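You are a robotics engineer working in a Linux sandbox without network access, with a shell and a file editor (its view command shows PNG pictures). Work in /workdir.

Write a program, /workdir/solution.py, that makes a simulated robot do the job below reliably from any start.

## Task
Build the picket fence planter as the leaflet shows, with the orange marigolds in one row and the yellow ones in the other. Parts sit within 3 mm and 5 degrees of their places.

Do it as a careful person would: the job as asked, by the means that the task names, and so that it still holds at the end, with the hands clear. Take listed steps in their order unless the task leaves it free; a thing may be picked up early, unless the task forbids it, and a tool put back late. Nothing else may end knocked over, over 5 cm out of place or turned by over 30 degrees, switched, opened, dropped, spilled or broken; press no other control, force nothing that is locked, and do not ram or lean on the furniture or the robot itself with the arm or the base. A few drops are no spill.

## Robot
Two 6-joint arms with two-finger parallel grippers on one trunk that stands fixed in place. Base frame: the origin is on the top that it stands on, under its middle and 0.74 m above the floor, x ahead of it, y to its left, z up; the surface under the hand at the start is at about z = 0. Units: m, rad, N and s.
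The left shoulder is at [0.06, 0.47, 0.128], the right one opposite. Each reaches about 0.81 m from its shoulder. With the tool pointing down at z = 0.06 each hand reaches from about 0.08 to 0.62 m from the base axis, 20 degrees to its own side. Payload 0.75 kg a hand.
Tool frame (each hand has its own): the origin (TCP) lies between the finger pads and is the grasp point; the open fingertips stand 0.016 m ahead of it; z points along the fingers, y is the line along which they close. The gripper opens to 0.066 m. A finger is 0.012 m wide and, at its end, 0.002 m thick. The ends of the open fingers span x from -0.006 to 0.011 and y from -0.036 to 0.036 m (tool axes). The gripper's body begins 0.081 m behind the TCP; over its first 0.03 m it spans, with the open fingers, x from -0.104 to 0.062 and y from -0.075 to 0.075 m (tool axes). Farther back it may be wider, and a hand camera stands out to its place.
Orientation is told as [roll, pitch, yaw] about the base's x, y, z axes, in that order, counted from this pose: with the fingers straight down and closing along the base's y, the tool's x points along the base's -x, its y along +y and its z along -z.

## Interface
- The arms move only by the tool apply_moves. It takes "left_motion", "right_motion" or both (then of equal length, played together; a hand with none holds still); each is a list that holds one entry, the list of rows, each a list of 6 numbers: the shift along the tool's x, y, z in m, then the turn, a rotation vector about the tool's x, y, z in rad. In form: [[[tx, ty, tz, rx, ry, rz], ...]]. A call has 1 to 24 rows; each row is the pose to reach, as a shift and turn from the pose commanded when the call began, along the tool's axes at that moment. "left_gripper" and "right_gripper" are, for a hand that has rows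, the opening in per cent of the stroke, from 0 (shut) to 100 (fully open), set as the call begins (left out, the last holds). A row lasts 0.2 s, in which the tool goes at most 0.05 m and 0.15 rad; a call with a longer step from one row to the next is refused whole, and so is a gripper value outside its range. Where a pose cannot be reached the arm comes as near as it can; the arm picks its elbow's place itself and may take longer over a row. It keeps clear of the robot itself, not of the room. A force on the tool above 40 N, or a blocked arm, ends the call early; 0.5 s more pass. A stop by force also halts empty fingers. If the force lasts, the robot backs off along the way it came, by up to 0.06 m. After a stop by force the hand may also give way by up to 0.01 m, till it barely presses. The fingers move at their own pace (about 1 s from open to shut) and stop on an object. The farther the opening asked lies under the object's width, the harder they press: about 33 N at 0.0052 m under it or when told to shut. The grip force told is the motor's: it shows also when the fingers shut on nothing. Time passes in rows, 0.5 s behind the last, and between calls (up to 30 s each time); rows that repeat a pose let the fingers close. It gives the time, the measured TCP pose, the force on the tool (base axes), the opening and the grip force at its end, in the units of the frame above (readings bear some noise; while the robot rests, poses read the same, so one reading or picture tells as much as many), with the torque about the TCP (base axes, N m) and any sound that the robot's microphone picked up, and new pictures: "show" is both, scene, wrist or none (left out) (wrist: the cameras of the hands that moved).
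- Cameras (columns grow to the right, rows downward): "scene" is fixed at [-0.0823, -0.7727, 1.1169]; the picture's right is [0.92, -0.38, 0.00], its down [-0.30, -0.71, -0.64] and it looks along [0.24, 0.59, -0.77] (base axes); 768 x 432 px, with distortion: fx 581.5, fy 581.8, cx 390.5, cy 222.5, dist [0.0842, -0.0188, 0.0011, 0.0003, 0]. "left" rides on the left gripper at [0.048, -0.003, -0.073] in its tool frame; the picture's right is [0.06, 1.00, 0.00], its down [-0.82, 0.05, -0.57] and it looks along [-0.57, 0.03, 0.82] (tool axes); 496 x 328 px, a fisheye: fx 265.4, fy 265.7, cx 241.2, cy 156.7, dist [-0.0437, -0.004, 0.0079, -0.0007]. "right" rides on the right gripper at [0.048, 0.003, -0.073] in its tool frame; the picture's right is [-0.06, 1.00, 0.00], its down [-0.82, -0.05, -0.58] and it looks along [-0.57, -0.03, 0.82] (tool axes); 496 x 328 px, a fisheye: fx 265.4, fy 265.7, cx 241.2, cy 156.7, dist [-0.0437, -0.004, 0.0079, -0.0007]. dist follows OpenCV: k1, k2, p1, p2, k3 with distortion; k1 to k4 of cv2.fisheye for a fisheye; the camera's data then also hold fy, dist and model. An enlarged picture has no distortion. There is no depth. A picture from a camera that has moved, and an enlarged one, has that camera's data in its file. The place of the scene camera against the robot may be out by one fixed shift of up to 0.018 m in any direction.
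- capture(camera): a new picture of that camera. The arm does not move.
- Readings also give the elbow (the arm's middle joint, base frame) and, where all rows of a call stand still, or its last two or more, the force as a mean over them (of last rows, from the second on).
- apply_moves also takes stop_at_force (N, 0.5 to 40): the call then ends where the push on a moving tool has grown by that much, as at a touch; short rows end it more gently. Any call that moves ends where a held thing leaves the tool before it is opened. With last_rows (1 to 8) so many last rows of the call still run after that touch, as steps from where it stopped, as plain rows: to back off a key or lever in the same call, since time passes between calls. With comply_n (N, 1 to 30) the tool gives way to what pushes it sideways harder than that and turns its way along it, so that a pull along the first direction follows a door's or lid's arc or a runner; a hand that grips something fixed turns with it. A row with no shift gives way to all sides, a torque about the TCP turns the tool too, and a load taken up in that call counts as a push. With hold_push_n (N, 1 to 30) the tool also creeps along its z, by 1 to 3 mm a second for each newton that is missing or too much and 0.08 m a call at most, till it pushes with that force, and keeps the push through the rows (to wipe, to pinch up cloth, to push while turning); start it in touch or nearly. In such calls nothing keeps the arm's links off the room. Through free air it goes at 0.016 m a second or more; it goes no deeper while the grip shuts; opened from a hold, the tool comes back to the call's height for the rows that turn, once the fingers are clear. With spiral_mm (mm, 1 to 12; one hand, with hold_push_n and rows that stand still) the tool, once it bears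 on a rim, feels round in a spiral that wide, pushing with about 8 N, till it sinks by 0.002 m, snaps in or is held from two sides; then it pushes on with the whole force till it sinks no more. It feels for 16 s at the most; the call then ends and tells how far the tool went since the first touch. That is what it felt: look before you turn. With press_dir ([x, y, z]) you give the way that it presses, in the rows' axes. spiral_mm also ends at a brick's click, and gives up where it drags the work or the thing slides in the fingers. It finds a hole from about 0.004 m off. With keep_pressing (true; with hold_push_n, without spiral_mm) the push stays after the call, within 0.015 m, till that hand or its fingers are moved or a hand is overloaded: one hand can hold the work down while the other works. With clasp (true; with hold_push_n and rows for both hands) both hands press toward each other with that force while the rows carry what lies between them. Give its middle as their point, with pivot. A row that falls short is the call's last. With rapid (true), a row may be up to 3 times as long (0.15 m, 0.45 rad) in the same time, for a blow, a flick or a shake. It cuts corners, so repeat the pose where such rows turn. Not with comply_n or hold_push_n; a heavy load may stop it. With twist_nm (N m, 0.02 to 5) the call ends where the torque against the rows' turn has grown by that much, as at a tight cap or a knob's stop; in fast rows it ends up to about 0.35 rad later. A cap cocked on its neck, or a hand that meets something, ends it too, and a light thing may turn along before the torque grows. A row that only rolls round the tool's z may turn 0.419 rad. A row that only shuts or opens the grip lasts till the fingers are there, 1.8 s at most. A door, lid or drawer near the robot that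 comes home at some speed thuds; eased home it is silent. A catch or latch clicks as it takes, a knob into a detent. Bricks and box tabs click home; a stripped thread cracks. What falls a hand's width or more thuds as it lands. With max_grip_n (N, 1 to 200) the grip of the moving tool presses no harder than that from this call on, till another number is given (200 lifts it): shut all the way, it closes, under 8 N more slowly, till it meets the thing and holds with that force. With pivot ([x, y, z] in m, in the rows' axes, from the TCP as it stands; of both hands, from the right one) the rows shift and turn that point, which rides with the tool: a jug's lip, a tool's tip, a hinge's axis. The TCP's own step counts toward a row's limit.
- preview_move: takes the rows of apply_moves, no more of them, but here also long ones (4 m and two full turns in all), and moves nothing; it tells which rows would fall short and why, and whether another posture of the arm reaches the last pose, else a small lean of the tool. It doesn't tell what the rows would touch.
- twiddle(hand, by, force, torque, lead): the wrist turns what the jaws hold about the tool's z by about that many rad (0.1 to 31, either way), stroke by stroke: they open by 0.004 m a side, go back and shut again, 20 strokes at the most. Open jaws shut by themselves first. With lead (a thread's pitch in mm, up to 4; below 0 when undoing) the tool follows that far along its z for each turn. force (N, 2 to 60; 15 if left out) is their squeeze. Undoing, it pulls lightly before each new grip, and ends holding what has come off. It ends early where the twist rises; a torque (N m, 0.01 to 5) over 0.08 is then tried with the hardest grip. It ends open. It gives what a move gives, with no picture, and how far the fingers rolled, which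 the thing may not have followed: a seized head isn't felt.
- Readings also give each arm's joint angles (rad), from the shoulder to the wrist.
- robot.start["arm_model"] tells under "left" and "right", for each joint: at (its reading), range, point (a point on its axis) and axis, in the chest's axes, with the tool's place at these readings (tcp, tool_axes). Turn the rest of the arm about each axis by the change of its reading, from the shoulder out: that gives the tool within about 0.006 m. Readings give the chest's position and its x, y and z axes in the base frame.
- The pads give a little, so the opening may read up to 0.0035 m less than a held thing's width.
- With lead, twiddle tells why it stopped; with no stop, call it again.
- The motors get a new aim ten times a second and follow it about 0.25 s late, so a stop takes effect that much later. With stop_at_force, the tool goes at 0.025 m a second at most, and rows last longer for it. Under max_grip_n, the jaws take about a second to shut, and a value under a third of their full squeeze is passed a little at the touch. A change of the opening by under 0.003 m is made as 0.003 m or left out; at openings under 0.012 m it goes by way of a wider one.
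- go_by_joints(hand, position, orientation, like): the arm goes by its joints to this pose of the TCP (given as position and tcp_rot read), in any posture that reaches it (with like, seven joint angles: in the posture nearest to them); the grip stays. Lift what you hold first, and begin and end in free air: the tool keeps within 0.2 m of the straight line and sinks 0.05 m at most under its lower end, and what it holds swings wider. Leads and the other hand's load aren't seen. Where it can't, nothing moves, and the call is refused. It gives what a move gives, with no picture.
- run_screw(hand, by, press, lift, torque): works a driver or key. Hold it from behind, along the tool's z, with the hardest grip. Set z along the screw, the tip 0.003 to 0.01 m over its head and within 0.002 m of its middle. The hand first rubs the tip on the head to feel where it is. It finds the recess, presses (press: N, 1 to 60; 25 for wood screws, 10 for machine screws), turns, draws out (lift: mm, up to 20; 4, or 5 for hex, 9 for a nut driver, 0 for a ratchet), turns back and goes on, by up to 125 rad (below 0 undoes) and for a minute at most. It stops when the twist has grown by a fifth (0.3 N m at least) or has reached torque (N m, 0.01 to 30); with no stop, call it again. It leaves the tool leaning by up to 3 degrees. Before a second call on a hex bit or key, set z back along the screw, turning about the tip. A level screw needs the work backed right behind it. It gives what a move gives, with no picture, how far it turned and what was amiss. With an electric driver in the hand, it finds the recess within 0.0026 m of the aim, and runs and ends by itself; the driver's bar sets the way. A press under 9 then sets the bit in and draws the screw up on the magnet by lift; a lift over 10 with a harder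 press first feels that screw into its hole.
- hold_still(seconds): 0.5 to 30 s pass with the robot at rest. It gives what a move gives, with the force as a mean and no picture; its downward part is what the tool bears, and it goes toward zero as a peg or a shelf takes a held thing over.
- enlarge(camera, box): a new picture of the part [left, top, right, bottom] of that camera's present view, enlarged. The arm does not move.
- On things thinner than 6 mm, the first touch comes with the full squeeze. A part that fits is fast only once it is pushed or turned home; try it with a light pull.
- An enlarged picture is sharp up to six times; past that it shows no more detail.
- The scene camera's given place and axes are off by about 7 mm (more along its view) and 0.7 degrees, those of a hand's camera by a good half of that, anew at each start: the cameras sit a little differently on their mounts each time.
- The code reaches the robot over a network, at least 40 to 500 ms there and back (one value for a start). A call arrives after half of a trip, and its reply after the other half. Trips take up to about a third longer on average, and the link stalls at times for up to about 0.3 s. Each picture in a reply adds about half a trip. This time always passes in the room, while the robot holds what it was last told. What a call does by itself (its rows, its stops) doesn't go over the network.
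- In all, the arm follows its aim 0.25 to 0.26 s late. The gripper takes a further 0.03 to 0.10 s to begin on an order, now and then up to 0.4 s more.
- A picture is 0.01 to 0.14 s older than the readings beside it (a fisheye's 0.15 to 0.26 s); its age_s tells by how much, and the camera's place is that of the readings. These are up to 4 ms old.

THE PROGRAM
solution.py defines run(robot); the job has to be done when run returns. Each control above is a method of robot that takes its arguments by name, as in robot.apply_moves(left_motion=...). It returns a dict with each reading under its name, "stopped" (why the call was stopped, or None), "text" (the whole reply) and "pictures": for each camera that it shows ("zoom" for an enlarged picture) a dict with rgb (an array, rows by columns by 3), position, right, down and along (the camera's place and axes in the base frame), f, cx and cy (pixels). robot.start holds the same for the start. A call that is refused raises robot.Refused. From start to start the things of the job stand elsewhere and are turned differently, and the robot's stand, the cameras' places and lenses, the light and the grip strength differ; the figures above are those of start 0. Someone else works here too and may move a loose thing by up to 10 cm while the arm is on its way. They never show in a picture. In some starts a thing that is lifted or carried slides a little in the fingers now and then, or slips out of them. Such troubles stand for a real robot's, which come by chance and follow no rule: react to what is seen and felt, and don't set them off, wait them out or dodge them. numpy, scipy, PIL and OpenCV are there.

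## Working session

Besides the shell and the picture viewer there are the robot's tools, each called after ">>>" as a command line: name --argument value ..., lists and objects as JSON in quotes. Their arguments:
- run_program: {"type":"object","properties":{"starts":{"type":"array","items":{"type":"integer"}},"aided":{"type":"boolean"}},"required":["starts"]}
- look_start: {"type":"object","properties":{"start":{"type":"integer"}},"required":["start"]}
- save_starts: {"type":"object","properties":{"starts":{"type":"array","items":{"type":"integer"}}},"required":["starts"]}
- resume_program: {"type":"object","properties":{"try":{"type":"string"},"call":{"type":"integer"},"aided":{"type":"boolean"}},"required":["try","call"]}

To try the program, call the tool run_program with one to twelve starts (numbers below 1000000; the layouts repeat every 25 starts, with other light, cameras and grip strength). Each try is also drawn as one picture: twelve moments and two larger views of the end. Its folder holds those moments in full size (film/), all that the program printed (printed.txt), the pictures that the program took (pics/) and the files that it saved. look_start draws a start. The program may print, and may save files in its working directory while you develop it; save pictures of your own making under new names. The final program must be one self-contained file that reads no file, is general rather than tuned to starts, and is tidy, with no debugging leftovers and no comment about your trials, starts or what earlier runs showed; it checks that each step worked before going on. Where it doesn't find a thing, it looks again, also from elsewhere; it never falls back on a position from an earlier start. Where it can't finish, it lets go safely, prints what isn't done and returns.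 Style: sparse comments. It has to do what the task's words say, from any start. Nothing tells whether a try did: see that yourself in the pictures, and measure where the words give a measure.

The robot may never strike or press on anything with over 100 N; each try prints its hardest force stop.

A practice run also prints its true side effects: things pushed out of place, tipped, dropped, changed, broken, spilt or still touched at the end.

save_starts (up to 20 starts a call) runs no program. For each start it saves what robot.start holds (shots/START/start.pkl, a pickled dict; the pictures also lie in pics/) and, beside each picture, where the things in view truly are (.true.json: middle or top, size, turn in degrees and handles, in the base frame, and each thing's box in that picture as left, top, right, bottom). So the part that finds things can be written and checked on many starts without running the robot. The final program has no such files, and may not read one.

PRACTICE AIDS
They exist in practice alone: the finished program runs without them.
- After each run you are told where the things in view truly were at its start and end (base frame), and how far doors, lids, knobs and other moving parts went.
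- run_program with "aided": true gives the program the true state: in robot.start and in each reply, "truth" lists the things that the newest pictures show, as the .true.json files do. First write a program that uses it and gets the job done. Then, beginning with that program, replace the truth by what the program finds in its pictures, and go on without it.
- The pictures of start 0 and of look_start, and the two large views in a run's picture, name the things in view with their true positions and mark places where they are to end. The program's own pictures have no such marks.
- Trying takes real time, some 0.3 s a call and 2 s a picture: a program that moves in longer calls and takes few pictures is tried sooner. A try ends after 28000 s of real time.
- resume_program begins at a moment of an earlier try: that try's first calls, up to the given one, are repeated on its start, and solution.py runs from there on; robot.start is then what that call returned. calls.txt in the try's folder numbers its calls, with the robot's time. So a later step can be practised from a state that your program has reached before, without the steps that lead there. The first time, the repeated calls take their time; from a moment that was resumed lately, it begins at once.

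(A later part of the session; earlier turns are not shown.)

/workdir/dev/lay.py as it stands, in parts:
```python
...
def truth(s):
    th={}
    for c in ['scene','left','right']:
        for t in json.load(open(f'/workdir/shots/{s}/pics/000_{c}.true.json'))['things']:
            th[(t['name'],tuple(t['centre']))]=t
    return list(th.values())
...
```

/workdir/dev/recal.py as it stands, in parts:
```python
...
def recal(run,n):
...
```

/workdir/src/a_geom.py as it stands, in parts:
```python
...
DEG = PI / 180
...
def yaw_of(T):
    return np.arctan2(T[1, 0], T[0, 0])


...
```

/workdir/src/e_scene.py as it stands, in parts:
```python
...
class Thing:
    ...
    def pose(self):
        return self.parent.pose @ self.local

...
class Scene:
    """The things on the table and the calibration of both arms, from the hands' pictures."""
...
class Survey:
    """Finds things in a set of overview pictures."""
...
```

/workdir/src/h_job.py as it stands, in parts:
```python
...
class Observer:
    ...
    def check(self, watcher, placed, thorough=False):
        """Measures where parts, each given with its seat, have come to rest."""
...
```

View /tmp/a.png

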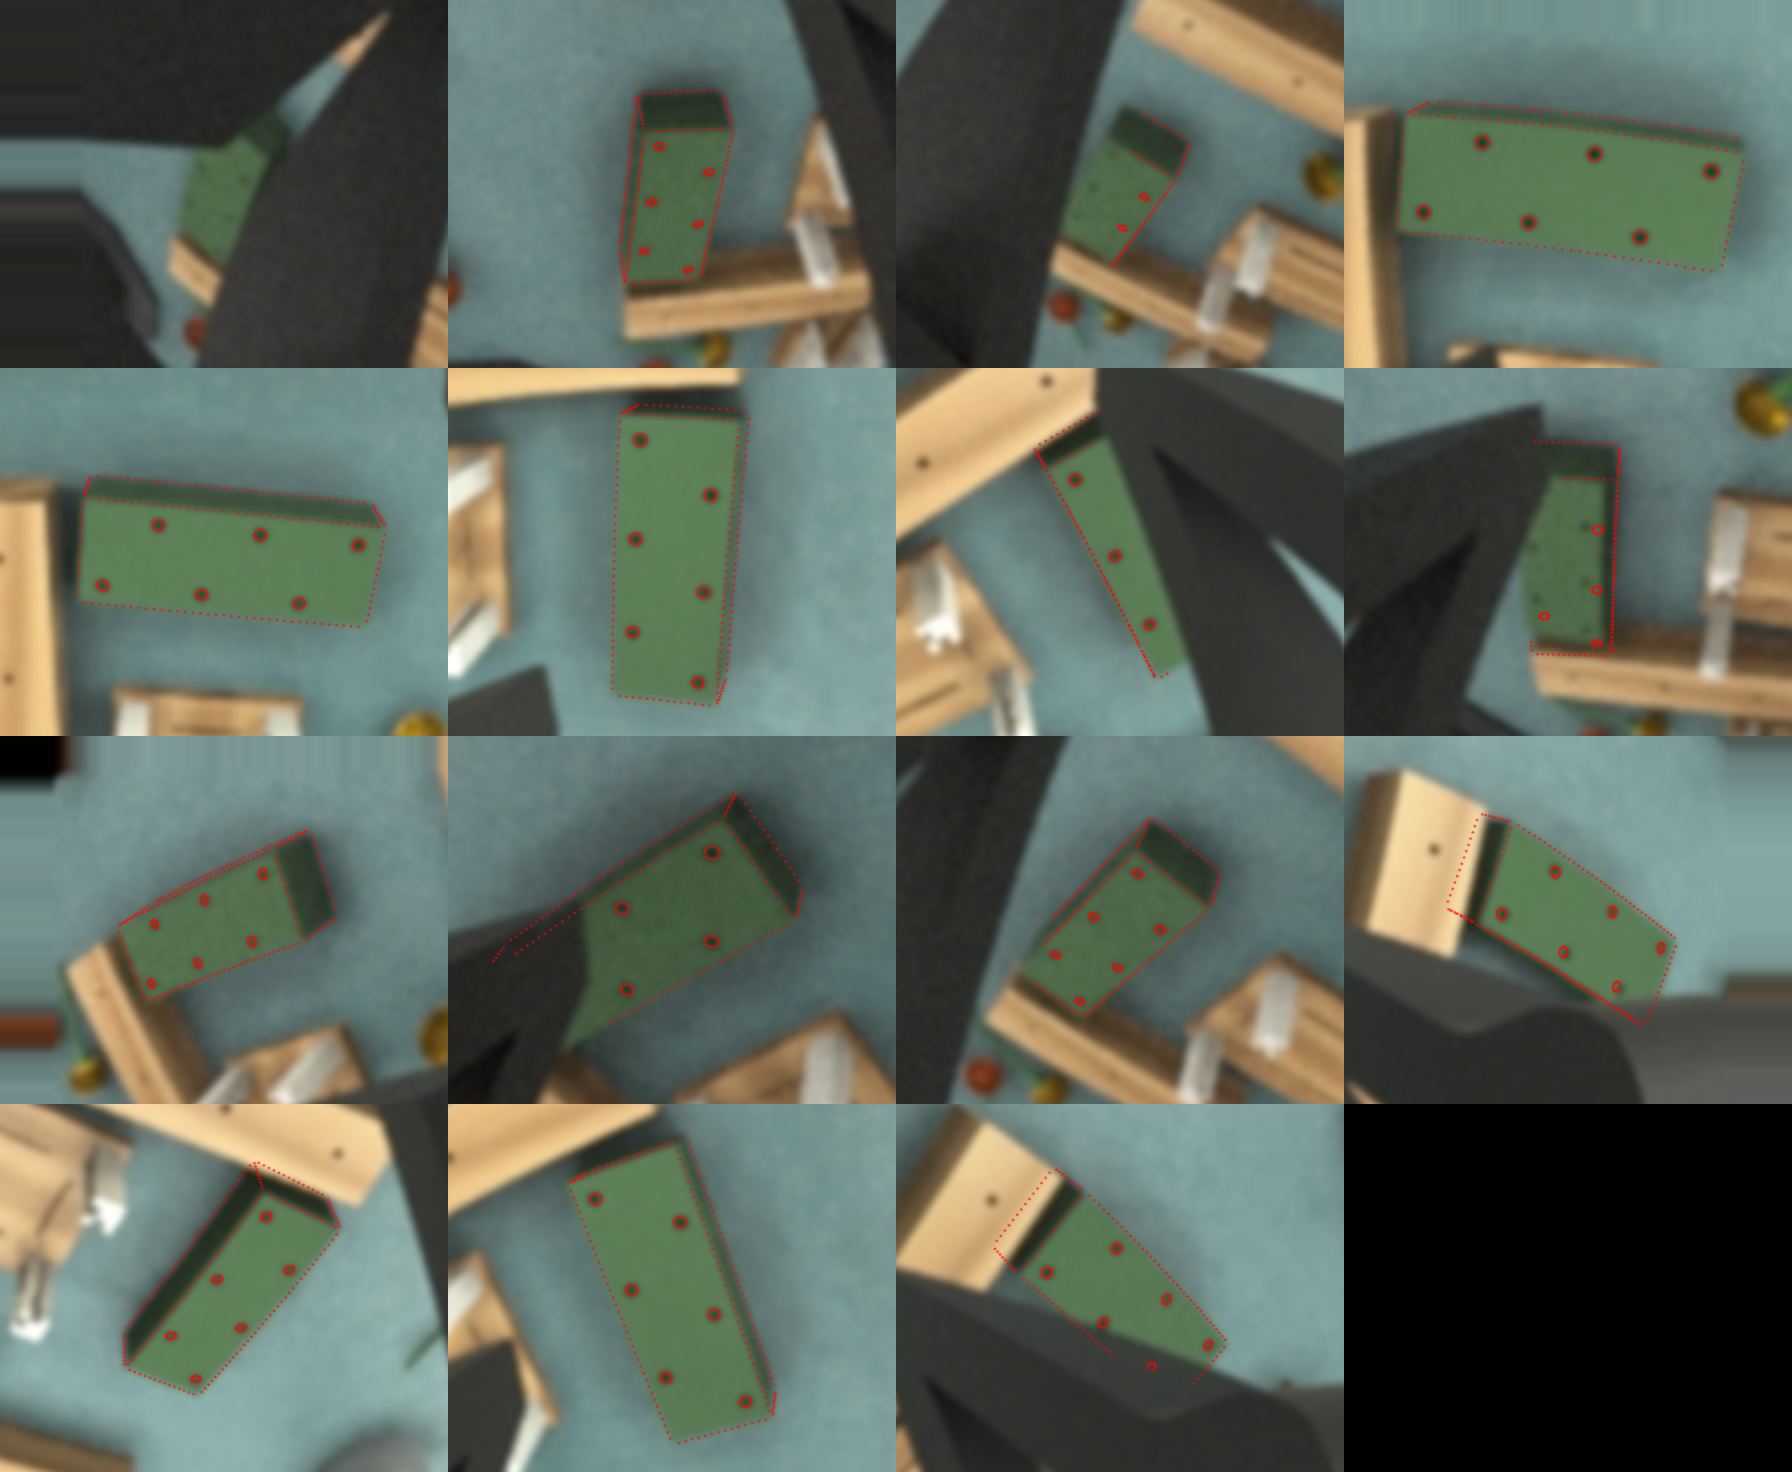

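```bash
cd /workdir && sed -n 178,290p src/e_scene.py; cd dev; sed -i '/del F\[22:44\]/d' recal.py; cat > d216.py <<'E'
from recal import *
import lib
_f=Survey.find
def find(s,t,*a,**k):
    r=_f(s,t,*a,**k);print('  find',t.kind.name,t.known,(t.pose[:2,3].round(3),round(yaw_of(t.pose)/DEG)) if t.known else '');return r
Survey.find=find
_s=Scene.spot_block
def sb(s,l):
    r=_s(s,l)
    if r: print('spot',l.arm.name,s.block.pose[:2,3].round(4),round(yaw_of(s.block.pose)/DEG,1),len({m.spot for m in s.marks}))
    return r
Scene.spot_block=sb
b,F,d=recal('051',215);print(check(b.scene,truth(215%25)),F[0])
E
timeout 550 python d216.py
```

```text
class Survey:
    """Finds things in a set of overview pictures."""

    def __init__(self, scene, looks, ignored=()):
        self.scene, self.looks, self.plans = scene, looks, {}
        self.sights = [scene.sight(look, scene.things) for look in looks]
        self.clear = [self.clear_pixels(sight._replace(blockers=[*sight.blockers, *ignored])) for sight in self.sights]

    @staticmethod
    def clear_pixels(sight):
        width, height = sight.view.size.astype(int)
        pixels = np.stack(np.meshgrid(np.arange(1.5, width, 4), np.arange(1.5, height, 4)), axis=-1)
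        seen = in_sight(sight, place(sight.camera, sight.view.rays(pixels.reshape(-1, 2))))
        return cv2.resize(seen.reshape(pixels.shape[:2]).astype(np.float32), (width, height))

    def plan(self, colour, z):
        """From above: the share of the pictures that show this colour at the height z."""
        if (colour, z) not in self.plans:
            total = np.zeros((*GRID.shape[:2], 2), np.float32)
            for sight, clear in zip(self.sights, self.clear):
                points = place(inv(sight.camera), GRID + z * EZ)
                both = sample(np.dstack([sight.view.mask(colour) * clear, clear]), sight.view.project(points))
                total += both * ((sight.camera[2, 3] - z) / norm(points, axis=2, keepdims=True)) ** 2
            self.plans[colour, z] = total[..., 0] / (total[..., 1] + 0.1)
        return self.plans[colour, z]

    def places(self, patches, yaws):
        """The likeliest places of a thing with these patches of colour."""
        radius = 5 + int(max(norm(p[:, :2], axis=1).max() for _, group in patches for p in group) * MM / CELL)
        scores = []
        for yaw in yaws:
            layers = []
            for colour, group in patches:
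                stamp = np.zeros((2 * radius + 1,) * 2, np.uint8)
                for patch in group:
                    corners = place(flat(0, 0, yaw), patch)[:, 1::-1] * MM / CELL + radius
                    cv2.fillConvexPoly(stamp, cv2.convexHull(np.rint(corners * 16).astype(np.int32)), 1, shift=4)
                rim = cv2.dilate(stamp, np.ones((7, 7))) - stamp
                kernel = stamp / stamp.sum() - (colour != "table") * 0.8 * rim / rim.sum()
                layers.append(cv2.filter2D(self.plan(colour, round(group[0][0, 2]) * MM), -1, kernel))
            scores.append(np.prod(np.maximum(layers, 0), axis=0) ** (1 / len(layers)))
        best, turn = np.max(scores, axis=0), np.argmax(scores, axis=0)
        peaks = np.argwhere((best == ndimage.maximum_filter(best, 9)) & (best > 0.12))
        peaks = sorted(map(tuple, peaks), key=lambda cell: -best[cell])[:6]
        return [(best[cell], flat(*GRID[cell][:2], yaws[turn[cell]])) for cell in peaks]

    def fit(self, thing, *search):
        sights = [self.scene.sight(look, [thing]) for look in self.looks]
        points = thing.points(25 * MM)
        sights.sort(key=lambda s: -in_sight(s, points).mean() / norm(s.camera[:3, 3] - points.mean(axis=0)))
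        return fit_edges(sights[:5], thing.kind.shape, thing.pose, *search)

    def taken(self, thing):
        others = [t for t in self.scene.things if t.known and thing not in (t, t.parent)]
        middle = place(thing.pose, [4 * MM * EZ])
        return any(t.kind.hull.distance(place(inv(t.pose), middle))[0] < 0 for t in others)

    def find(self, thing):
        riders = [t for t in self.scene.things if t.parent is thing]
        patches = list(thing.kind.patches) + [(colour, [place(t.local, p * MM) / MM for p in group])
                                              for t in riders for colour, group in t.kind.patches[-1:]]
        found = []
        span = PI if thing.kind is LEAFLET else PI / 2
        for score, T in self.places(patches, np.arange(-span, span, 5 * DEG) + (0 if thing.last is None else yaw_of(thing.last))):
            thing.put(T)
            if not self.taken(thing) and score > 0.75 * max([f[1] for f in found], default=0):
                fit = self.fit(thing, ON_TABLE * 1.5, 18 * MM)
                found.append((fit.share + score, score, level(fit.pose)))
        merit, score, T = max(found, key=lambda f: f[0], default=(0, 0, None))
        thing.parent = None
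        if merit > (score + 0.5 if thing.kind.grips else 0.6):
            thing.put(T)

    def attitudes(self, part):
        """Poses of any attitude in which a part fills the space that shows its colour; the likeliest first."""
        hull, step = part.kind.hull, vec(CELL, CELL, 6 * MM)
        volume = np.dstack([self.plan(part.kind.patches[0][0], k * step[2]) for k in range(18)])
        volume *= np.exp(-(norm(GRID - part.last[:3, 3] * (1, 1, 0), axis=2, keepdims=True) / 0.4) ** 2)
        half = (hull.high - hull.low) / 2
        inner, outer = rng.uniform(-1, 1, (2, 150, 3)) * np.array([half, half + 14 * MM * (half > 10 * MM)])[:, None]
        outer = outer[(np.abs(outer) > half + 3 * MM).any(axis=1)]

        def cells(middles, turns, points):
            spots = middles[:, None] + points @ turns.inv().as_matrix()
            return tuple(np.clip(np.rint((spots - GRID[0, 0]) / step).astype(int), 0, np.array(volume.shape) - 1).T)

        for _ in range(3):
            weights = volume.ravel().astype(float) ** 6 + 1e-12
            seeds = np.unravel_index(rng.choice(volume.size, 4000, p=weights / weights.sum()), volume.shape)
            middles = GRID[0, 0] + np.transpose(seeds) * step
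            turns = Rotation.from_euler("xyz", rng.uniform(-1, 1, (4000, 3)) * (PI, 0.5, PI))
            for size in np.geomspace(1, 0.1, 10):
                sunk = np.maximum(np.abs(turns.as_matrix()[:, 2]) @ half - middles[:, 2] - 2 * MM, 0)
                score = volume[cells(middles, turns, inner)].mean(axis=0) - volume[cells(middles, turns, outer)].mean(axis=0)
                best = np.argsort(20 * sunk - score)[:50].repeat(30)
                jumps = size * rng.normal(size=(len(best), 6)) * (np.arange(len(best)) % 30 > 0)[:, None]
                middles, turns = middles[best] + 12 * MM * jumps[:, :3], turns[best] * Rotation.from_rotvec(0.25 * jumps[:, 3:])
            yield pose(middles[0], turns[0].as_matrix())
            volume[cells(middles, turns, inner)] = 0

    def find_fallen(self, part):
        """Finds a panel or the block, however it lies."""
        pivot, fits = pose(part.kind.hull.middle), []
        for T in self.attitudes(part):
            for roll, slide in itertools.product(np.arange(0, 2 * PI, PI / 2 if part.kind is BLOCK else PI), (0, 10, -10)):
                part.put(T @ pose(slide * MM * EX, rot(EX * roll)) @ inv(pivot))
                for spread, reach in ((vec(5 * MM, 4 * MM, 5 * MM, 0.15, 0.05, 0.05), 15 * MM), ((2 * MM, 0.03), 6 * MM)):
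                    fit = self.fit(part, spread, reach, pivot)
                    part.put(fit.pose)
                if fit.share > 0.42 and fit.count > 200 and not self.taken(part):
                    fits.append(fit)
            if any(fit.share > 0.55 for fit in fits):
spot left [ 0.2407 -0.1463] 85.8 1
spot right [ 0.2395 -0.1487] 86.3 1
spot right [ 0.2342 -0.1514] 85.3 1
spot right [ 0.2598 -0.1738] 84.2 2
  find stem block True (array([ 0.233, -0.153]), 84)
  find leaflet True (array([ 0.653, -0.071]), -89)
  find base False 
  find long panel holder True (array([0.458, 0.227]), 80)
  find short panel holder False 
  find flower stand True (array([0.294, 0.057]), -1)
  find flower stand True (array([ 0.298, -0.271]), -1)
  find carton True (array([ 0.67 , -0.651]), 86)
TROUBLE the base or the stem block is not found
spot left [ 0.2036 -0.1455] 85.4 1
spot left [ 0.2247 -0.1535] 86.9 1
spot left [ 0.2206 -0.1413] 85.5 1
spot left [ 0.2173 -0.1503] 84.5 1
spot right [ 0.2426 -0.1483] 86.2 1
spot right [ 0.2381 -0.151 ] 85.8 1
spot right [ 0.2358 -0.1546] 85.9 2
  find stem block False 
  find leaflet True (array([ 0.657, -0.061]), -87)
  find base True (array([ 0.424, -0.164]), -8)
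  find long panel holder True (array([0.454, 0.223]), 82)
  find short panel holder True (array([ 0.388, -0.388]), 75)
  find flower stand True (array([0.295, 0.063]), 0)
  find flower stand True (array([ 0.302, -0.277]), 0)
  find carton True (array([ 0.669, -0.623]), 87)
spot left [ 0.2273 -0.1562] 84.8 3
spot right [ 0.2282 -0.1478] 85.6 5
spot right [ 0.2293 -0.1457] 85.4 5
TROUBLE the two cameras do not agree on where the base and the stem block are
st13 pl5 lo6 sh1 fl5 fl9 lo7 lo7 sh1 sh2 or9 or16 or9 ye9 ye4 ye22 /workdir/runs/051_start215/pics/157_zoom.png
```

```bash
cd /workdir && wc -l solution.py && cat src/*.py | cmp - old/solution_051.py && echo "src = run 051" ; ls runs | tail -3; cd dev; python - <<'E'
from st import *
for u in truth(215%25):
    if 'mari' not in u['name']: print(u['name'],u['centre'],{k:v for k,v in u.items() if 'turn' in k or 'yaw' in k})
E
grep -n "ARM_DOUBT" ../src/*.py; sed -n 1,93p ../src/h_job.py
```

```text
2102 solution.py
src = run 051
051_start223
051_start224
053_start213
planter base [0.423, -0.162, 0.035] {'yaw': -3.0}
stem block [0.228, -0.149, 0.018] {'yaw': 85.0}
long fence panel [0.428, 0.23, 0.043] {'yaw': -98.0}
long fence panel [0.483, 0.222, 0.043] {'yaw': -98.0}
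short fence panel [0.357, -0.379, 0.043] {'yaw': -102.0}
short fence panel [0.411, -0.39, 0.043] {'yaw': -102.0}
flower stand [0.295, 0.065, 0.02] {'yaw': 0.0}
flower stand [0.295, -0.265, 0.02] {'yaw': 0.0}
long panel holder [0.456, 0.226, 0.01] {'yaw': -98.0}
short panel holder [0.384, -0.385, 0.01] {'yaw': -102.0}
../src/e_scene.py:8:ARM_DOUBT = 60 * MM, 40 * MM, 25 * MM
../src/e_scene.py:167:        doubt = ARM_DOUBT[min(2, sum(mark.arm is look.arm for mark in self.marks))]


# ---------------------------------------------------------------- the job

MOST_ATTEMPTS, MOST_NUDGES = 24, 12
LEAST_LEEWAY, MOST_LEEWAY = 2 * MM, 2.4 * MM
OVERVIEW = [(0.30, 0.47, 0.30, 0, -10), (0.44, 0.40, 0.31, 0, 0), (0.42, 0.34, 0.32, 95, -10), (0.40, 0.20, 0.32, 10, 0),
            (0.35, 0.16, 0.33, 75, 10), (0.24, 0.18, 0.33, 40, 0), (0.18, 0.08, 0.30, 15, 0), (0.08, 0.18, 0.32, 10, -15),
            (0.16, 0.24, 0.33, 100, 0), (0.24, 0.38, 0.31, 60, -10)]


class Observer:
    """Moves the hands to look, and keeps the scene up to date."""

    def __init__(self, robot):
        self.scene, self.calibrated, self.setbacks = Scene(robot), False, 0

    def reach(self, arm, q, effort=60):
        route = None if q is None else Room(self.scene, arm).route(q, effort)
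        if route:
            arm.travel(route)
        return bool(route)

    def go(self, arm, q):
        if not self.reach(arm, q, 1000):
            raise Trouble(f"the {arm.name} arm finds no way")

    def park(self, arm):
        """Takes an arm to its own side, after the other one if that is in the way."""
        other = self.scene.other(arm)
        q, other_q = (a.solve(pose((0.3, a.side * 0.47, 0.28), DOWN)) for a in (arm, other))
        if np.abs(q - arm.q).max() > 0.1 and not self.reach(arm, q):
            self.reach(other, other_q, 300)
            self.go(arm, q)

    def open(self, arm):
        if arm.gap < STROKE - 3 * MM:
            arm.jaws(STROKE)

    def view(self, arm, groups, skip, earlier, distance=0.24, zoom=True):
        """Goes to a good place for it and looks at the groups of points; after setbacks, to other places."""
        self.open(arm)
        postures = vantages(self.scene, arm, groups, skip, earlier, distance, 0.05 + 0.25 * min(self.setbacks, 2))
        if not any(self.reach(arm, q) for q in itertools.islice(postures, 8)):
            raise Trouble(f"the {arm.name} arm finds no place to look from")
        return self.scene.look(arm, np.vstack(groups) if zoom else None)

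    def views(self, arm, thing, count, distance):
        looks = []
        for _ in range(count):
            looks.append(self.view(arm, [thing.features()], [thing], looks, distance))
        return looks

    def overview(self, arm, stray):
        looks = []
        for station in OVERVIEW:
            for attempt in range(6):
                x, y, z, yaw, pitch = station + rng.normal(size=5) * (0.025, 0.03, 0.015, 20, 6) * (stray or attempt > 0)
                q = arm.solve(pose((x, arm.side * y, z), rot(EZ * -arm.side * yaw * DEG) @ rot(EY * -pitch * DEG) @ DOWN))
                if q is not None and Room(self.scene, arm).posture(q) > 22 * MM and self.reach(arm, q):
                    looks.append(self.scene.look(arm))
                    break
        self.park(arm)
        return looks

    def find_fingers(self, arm):
        tips, fits = Fingertips(arm.gap), []
        for attempt in range(5):
            if attempt:
                self.reach(arm, arm.solve(pose((0.3, arm.side * 0.45, 0.26), rot(EZ * rng.uniform(-1.2, 1.2)) @ DOWN)))
            sight = Sight(arm.picture(place(arm.pose, tips.points * (1, 0.8, 1))), arm.eye, ())
            fits.append(fit_edges([sight], tips, pose(), (4 * MM, 0.004), 12 * MM))
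            best = max(fits, key=lambda fit: fit.share)
            if best.share > 0.7 - 0.07 * attempt:
                arm.eye = inv(best.pose) @ arm.eye
                arm.calibrate(arm.errors)
                return
        raise Trouble(f"the {arm.name} camera does not show the fingers")

    def landmark(self, look, thing, slack=1.0):
        """Finds a thing on the table in one picture; returns the camera's pose in the thing's frame."""
        scene = self.scene
        sight = scene.sight(look, [thing])
        fit = fit_edges([sight], thing.kind.shape, thing.pose, slack * vec(3 * MM, 3 * MM, MM, 0.005, 0.005, 0.025), slack * 8 * MM)
        fit = fit_edges([sight], thing.kind.shape, fit.pose, (2 * MM, 0.01), 0)
        if fit.share < 0.42 or fit.count < 100:
            return None
        if slack == 1 and thing.strayed(fit.pose) > 1.2 * MM:
            thing.put(level(fit.pose))
        scene.mark(look, thing, fit)
        scene.adjust()
        return inv(fit.pose) @ sight.camera
```

```bash
cd /workdir; grep -n "    def \|^class \|^def " src/h_job.py src/g_*.py | cut -c1-140
```

```text
src/h_job.py:12:class Observer:
src/h_job.py:15:    def __init__(self, robot):
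src/h_job.py:18:    def reach(self, arm, q, effort=60):
src/h_job.py:24:    def go(self, arm, q):
src/h_job.py:28:    def park(self, arm):
src/h_job.py:36:    def open(self, arm):
src/h_job.py:40:    def view(self, arm, groups, skip, earlier, distance=0.24, zoom=True):
src/h_job.py:48:    def views(self, arm, thing, count, distance):
src/h_job.py:54:    def overview(self, arm, stray):
src/h_job.py:66:    def find_fingers(self, arm):
src/h_job.py:80:    def landmark(self, look, thing, slack=1.0):
src/h_job.py:94:    def calibrate(self):
src/h_job.py:125:    def find(self, thing, survey):
src/h_job.py:132:    def take_stock(self, looks):
src/h_job.py:146:    def search(self):
src/h_job.py:168:    def refit(self, part, sights, spread, pivot, tries=8, sag=0.0):
src/h_job.py:173:        def merit(fit):
src/h_job.py:190:    def locate(self, part, looks):
src/h_job.py:202:    def watch(self, arm, parts, looks, move=True):
src/h_job.py:216:    def measure_load(self, holder, looks, slack=1.0):
src/h_job.py:228:    def measure_block(self, looks):
src/h_job.py:238:    def check(self, watcher, placed, thorough=False):
src/h_job.py:264:class Builder(Observer):
src/h_job.py:267:    def __init__(self, robot):
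src/h_job.py:275:    def close_on(self, arm, part, grip, turn):
src/h_job.py:288:    def let_go(self, arm):
src/h_job.py:294:    def pick_up(self, pick, seats):
src/h_job.py:313:    def hand_over(self, giver, meeting):
src/h_job.py:328:    def set_down(self, arm):
src/h_job.py:342:    def insert(self, arm, placing):
src/h_job.py:345:        def above(height):
src/h_job.py:377:    def deliver(self, arm, seats):
src/h_job.py:391:    def head_shift(self, nudge):
src/h_job.py:401:    def nudge(self, nudge):
src/h_job.py:416:    def finish(self):
src/h_job.py:433:    def placed(self):
src/h_job.py:439:    def loose(self, *kinds):
src/h_job.py:443:    def due(self):
src/h_job.py:452:    def in_the_way(self):
src/h_job.py:463:    def move_aside(self, flowers):
src/h_job.py:473:    def advance(self):
src/h_job.py:494:    def fetch(self, kind, seats):
src/h_job.py:506:    def recover(self):
src/h_job.py:531:    def build(self):
src/h_job.py:550:    def leave(self):
src/h_job.py:559:def run(robot):
src/g_plan.py:16:def sits(part, seat):
src/g_plan.py:22:def head_offset(flower, seat):
src/g_plan.py:26:def cornered(flower, seat, leeway):
src/g_plan.py:31:def strain(room, stations, floor=0.0):
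src/g_plan.py:47:class Planner:
src/g_plan.py:50:    def __init__(self, scene, kind, seats=(), coming=(), skip=()):
src/g_plan.py:55:    def recall(self, work, arm, grip, *more):
src/g_plan.py:61:    def try_seat(self, arm, grip, seat, local):
src/g_plan.py:74:    def placing(self, arm, grip):
src/g_plan.py:78:    def offers(self, arm, grip):
src/g_plan.py:86:    def meeting(self, arm, held, grip):
src/g_plan.py:102:    def hand_over(self, arm, held, more):
src/g_plan.py:113:    def onward(self, arm, grip, hand_overs):
src/g_plan.py:121:    def picks(self, part, arm):
src/g_plan.py:135:    def pick(self, parts):
src/g_plan.py:147:class Planting:
src/g_plan.py:152:    def __init__(self, scene):
src/g_plan.py:158:    def effort(self, hole, colour, planted):
src/g_plan.py:170:    def choices(self, planted, layout):
src/g_plan.py:176:    def next(self):
src/g_plan.py:192:def nudges(scene, flower, seat):
src/g_plan.py:210:def clear_seats(scene, arm):
```

```bash
cd /workdir && awk '/def (lean|nudge|tidy|straighten|inspect|leeway)/{p=1} p' src/h_job.py | head -260
```

```text
    def nudge(self, nudge):
        """Closes the jaws step by step, till one finger has pushed the head far enough."""
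        arm = nudge.arm
        self.park(self.scene.other(arm))
        self.open(arm)
        self.go(arm, arm.solve(backed(nudge.pose, BACK_OFF)))
        arm.approach(shifted(nudge.pose, nudge.way * self.head_shift(nudge)))
        goal = self.head_shift(nudge) + nudge.travel
        for opening in np.arange(STROKE - 2 * JAW_STEP, 2 * Stalk.BALL[0], -JAW_STEP):
            arm.jaws(opening, FEATHER)
            if self.head_shift(nudge) > goal:
                break
        arm.jaws(STROKE)
        arm.withdraw(backed(arm.pose, BACK_OFF))

    def finish(self):
        """Rights the tall flowers that lean too far, and looks the planter over."""
        scene, placed = self.scene, list(self.placed().items())
        tall = [(part, seat) for part, seat in placed if part.kind is ORANGE]
        watcher = min(scene.arms, key=lambda arm: norm(arm.chain.shoulder - scene.base.pose[:3, 3]))
        self.check(watcher, tall, thorough=True)
        for leeway in np.linspace(LEAST_LEEWAY, MOST_LEEWAY, MOST_NUDGES):
            options = [nudge for pair in tall if cornered(*pair, leeway) for nudge in nudges(scene, *pair)]
            if not options:
                break
            nudge = min(options, key=lambda n: n.cost)
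            self.nudge(nudge)
            self.check(nudge.arm, tall, thorough=True)
        if any(cornered(*pair, MOST_LEEWAY) for pair in tall):
            print("Not done: an orange marigold still leans in its hole")
        self.check(watcher, [pair for pair in placed if scene.block not in pair], thorough=True)

    def placed(self):
        """The parts that sit in their places, each with its seat."""
        steps = self.steps + [(kind, self.planting.seats) for kind in Planting.KINDS]
        return {part: seat for kind, seats in steps for seat in seats for part in self.scene.parts
                if part.kind is kind and part.known and seat.parent.known and sits(part, seat)}

    def loose(self, *kinds):
        placed = self.placed()
        return [part for kind in kinds for part in self.scene.parts if part.kind is kind and part.known and part not in placed]

    def due(self):
        """The kind of part that the leaflet asks for next and its seats; None when all is built."""
        for kind, seats in self.steps:
            empty = [seat for seat in seats
                     if not any(part.kind is kind and part.known and sits(part, seat) for part in self.scene.parts)]
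            if empty:
                return kind, empty
        return self.planting.next()

    def in_the_way(self):
        """Flowers that lie where the planter will stand, or that it would shut in."""
        scene = self.scene
        coming = [(shape, scene.base.pose) for shape in (FENCE, BLOOMS)]
        for flower in self.loose(ORANGE, YELLOW):
            planner = Planner(scene, flower.kind, coming=coming)
            if (FENCE.distance(place(inv(scene.base.pose), flower.points(3 * MM))).min() < 3 * MM
                    or not any(pick.cost < 2 for arm in scene.arms for pick in planner.picks(flower, arm))
                    and norm(flower.points().mean(axis=0) - scene.base.pose[:3, 3]) < 0.2):
                yield flower

    def move_aside(self, flowers):
        """Lays the first of the flowers that can be taken on a free part of the table."""
        for flower in flowers:
            pick = Planner(self.scene, flower.kind).pick([flower])
            if pick:
                self.pick_up(pick, ())
                self.set_down(flower.parent)
                return True
        return False

    def advance(self):
        """Does the next piece of work; tells whether there was any."""
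        scene = self.scene
        if not (scene.base.known and scene.block.known):
            raise Trouble("the base or the stem block is not found")
        for part, seat in self.placed().items():
            if part.parent not in scene.arms:
                part.put(part.pose, seat.parent)
        if self.due() is None:
            self.finish()
            return False
        kind, seats = self.due()
        holder = next((arm for arm in scene.arms if arm.load), None)
        if holder and holder.load.kind is kind and holder.setbacks % 5 < 4:
            self.deliver(holder, seats)
        elif holder:
            self.set_down(holder)
        elif not (kind is BLOCK and self.move_aside(self.in_the_way())):
            self.fetch(kind, seats)
        return True

    def fetch(self, kind, seats):
        parts = self.loose(kind)
        if not parts:
            raise Trouble(f"no {kind.name} is found")
        pick = Planner(self.scene, kind, seats, skip=parts).pick(parts)
        if pick:
            self.pick_up(pick, seats)
        elif not self.move_aside(flower for flower in self.loose(ORANGE, YELLOW) for part in parts
                                 if kind.hull.distance(place(inv(part.pose), flower.points())).min() < 40 * MM):
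            parts[0].forget()
            raise Trouble(f"there is no way to take the {kind.name}")

    def recover(self):
        """Brings the hands into free air, finds out what they still hold and looks for what is lost."""
        scene = self.scene
        for arm in scene.arms:
            if arm.load and arm.load.parent is not arm:
                self.let_go(arm)
            elif arm.load:
                arm.setbacks += 1
                arm.jaws(0, arm.grip.force)
                if not arm.holds(arm.grip) and arm.gap < 2 * MM:
                    arm.load.forget()
                    arm.load = None
        for arm in sorted(scene.arms, key=lambda a: (a.load is not None, a.adrift)):
            haven, arm.haven = arm.haven, None
            if haven is not None and norm(haven[:3, 3] - arm.pose[:3, 3]) > 8 * MM:
                arm.glide(haven, free=False)
            if arm.adrift or scene.other(arm).adrift:
                self.park(arm)
            if arm.adrift:
                arm.realign()
        if not self.calibrated:
            self.calibrate()
        if not all(thing.known for thing in (scene.base, *scene.parts)):
            self.search()

    def build(self):
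        """Works on till the planter stands, or till one part has taken too many attempts."""
        attempts, most_placed, troubled = 0, 0, True
        while attempts < MOST_ATTEMPTS:
            try:
                if troubled:
                    self.recover()
                troubled = False
                if not self.advance():
                    return True
            except Trouble as trouble:
                print("Setback:", trouble)
                troubled = True
                self.setbacks += 1
            attempts += 1
            if len(self.placed()) > most_placed:
                attempts, self.setbacks, most_placed = 0, 0, len(self.placed())
        return False

    def leave(self):
        for work, arm in itertools.product((self.set_down, self.park), self.scene.arms):
            try:
                if arm.load or work == self.park:
                    work(arm)
            except Trouble as trouble:
                print("Not done:", trouble)


def run(robot):
    builder = Builder(robot)
    if not builder.build():
        missing = [part.kind.name for part in builder.scene.parts if part not in builder.placed()]
        print("Not done:", "still to be put in: " + ", ".join(missing) if missing else "the last look over the planter")
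    builder.leave()
```

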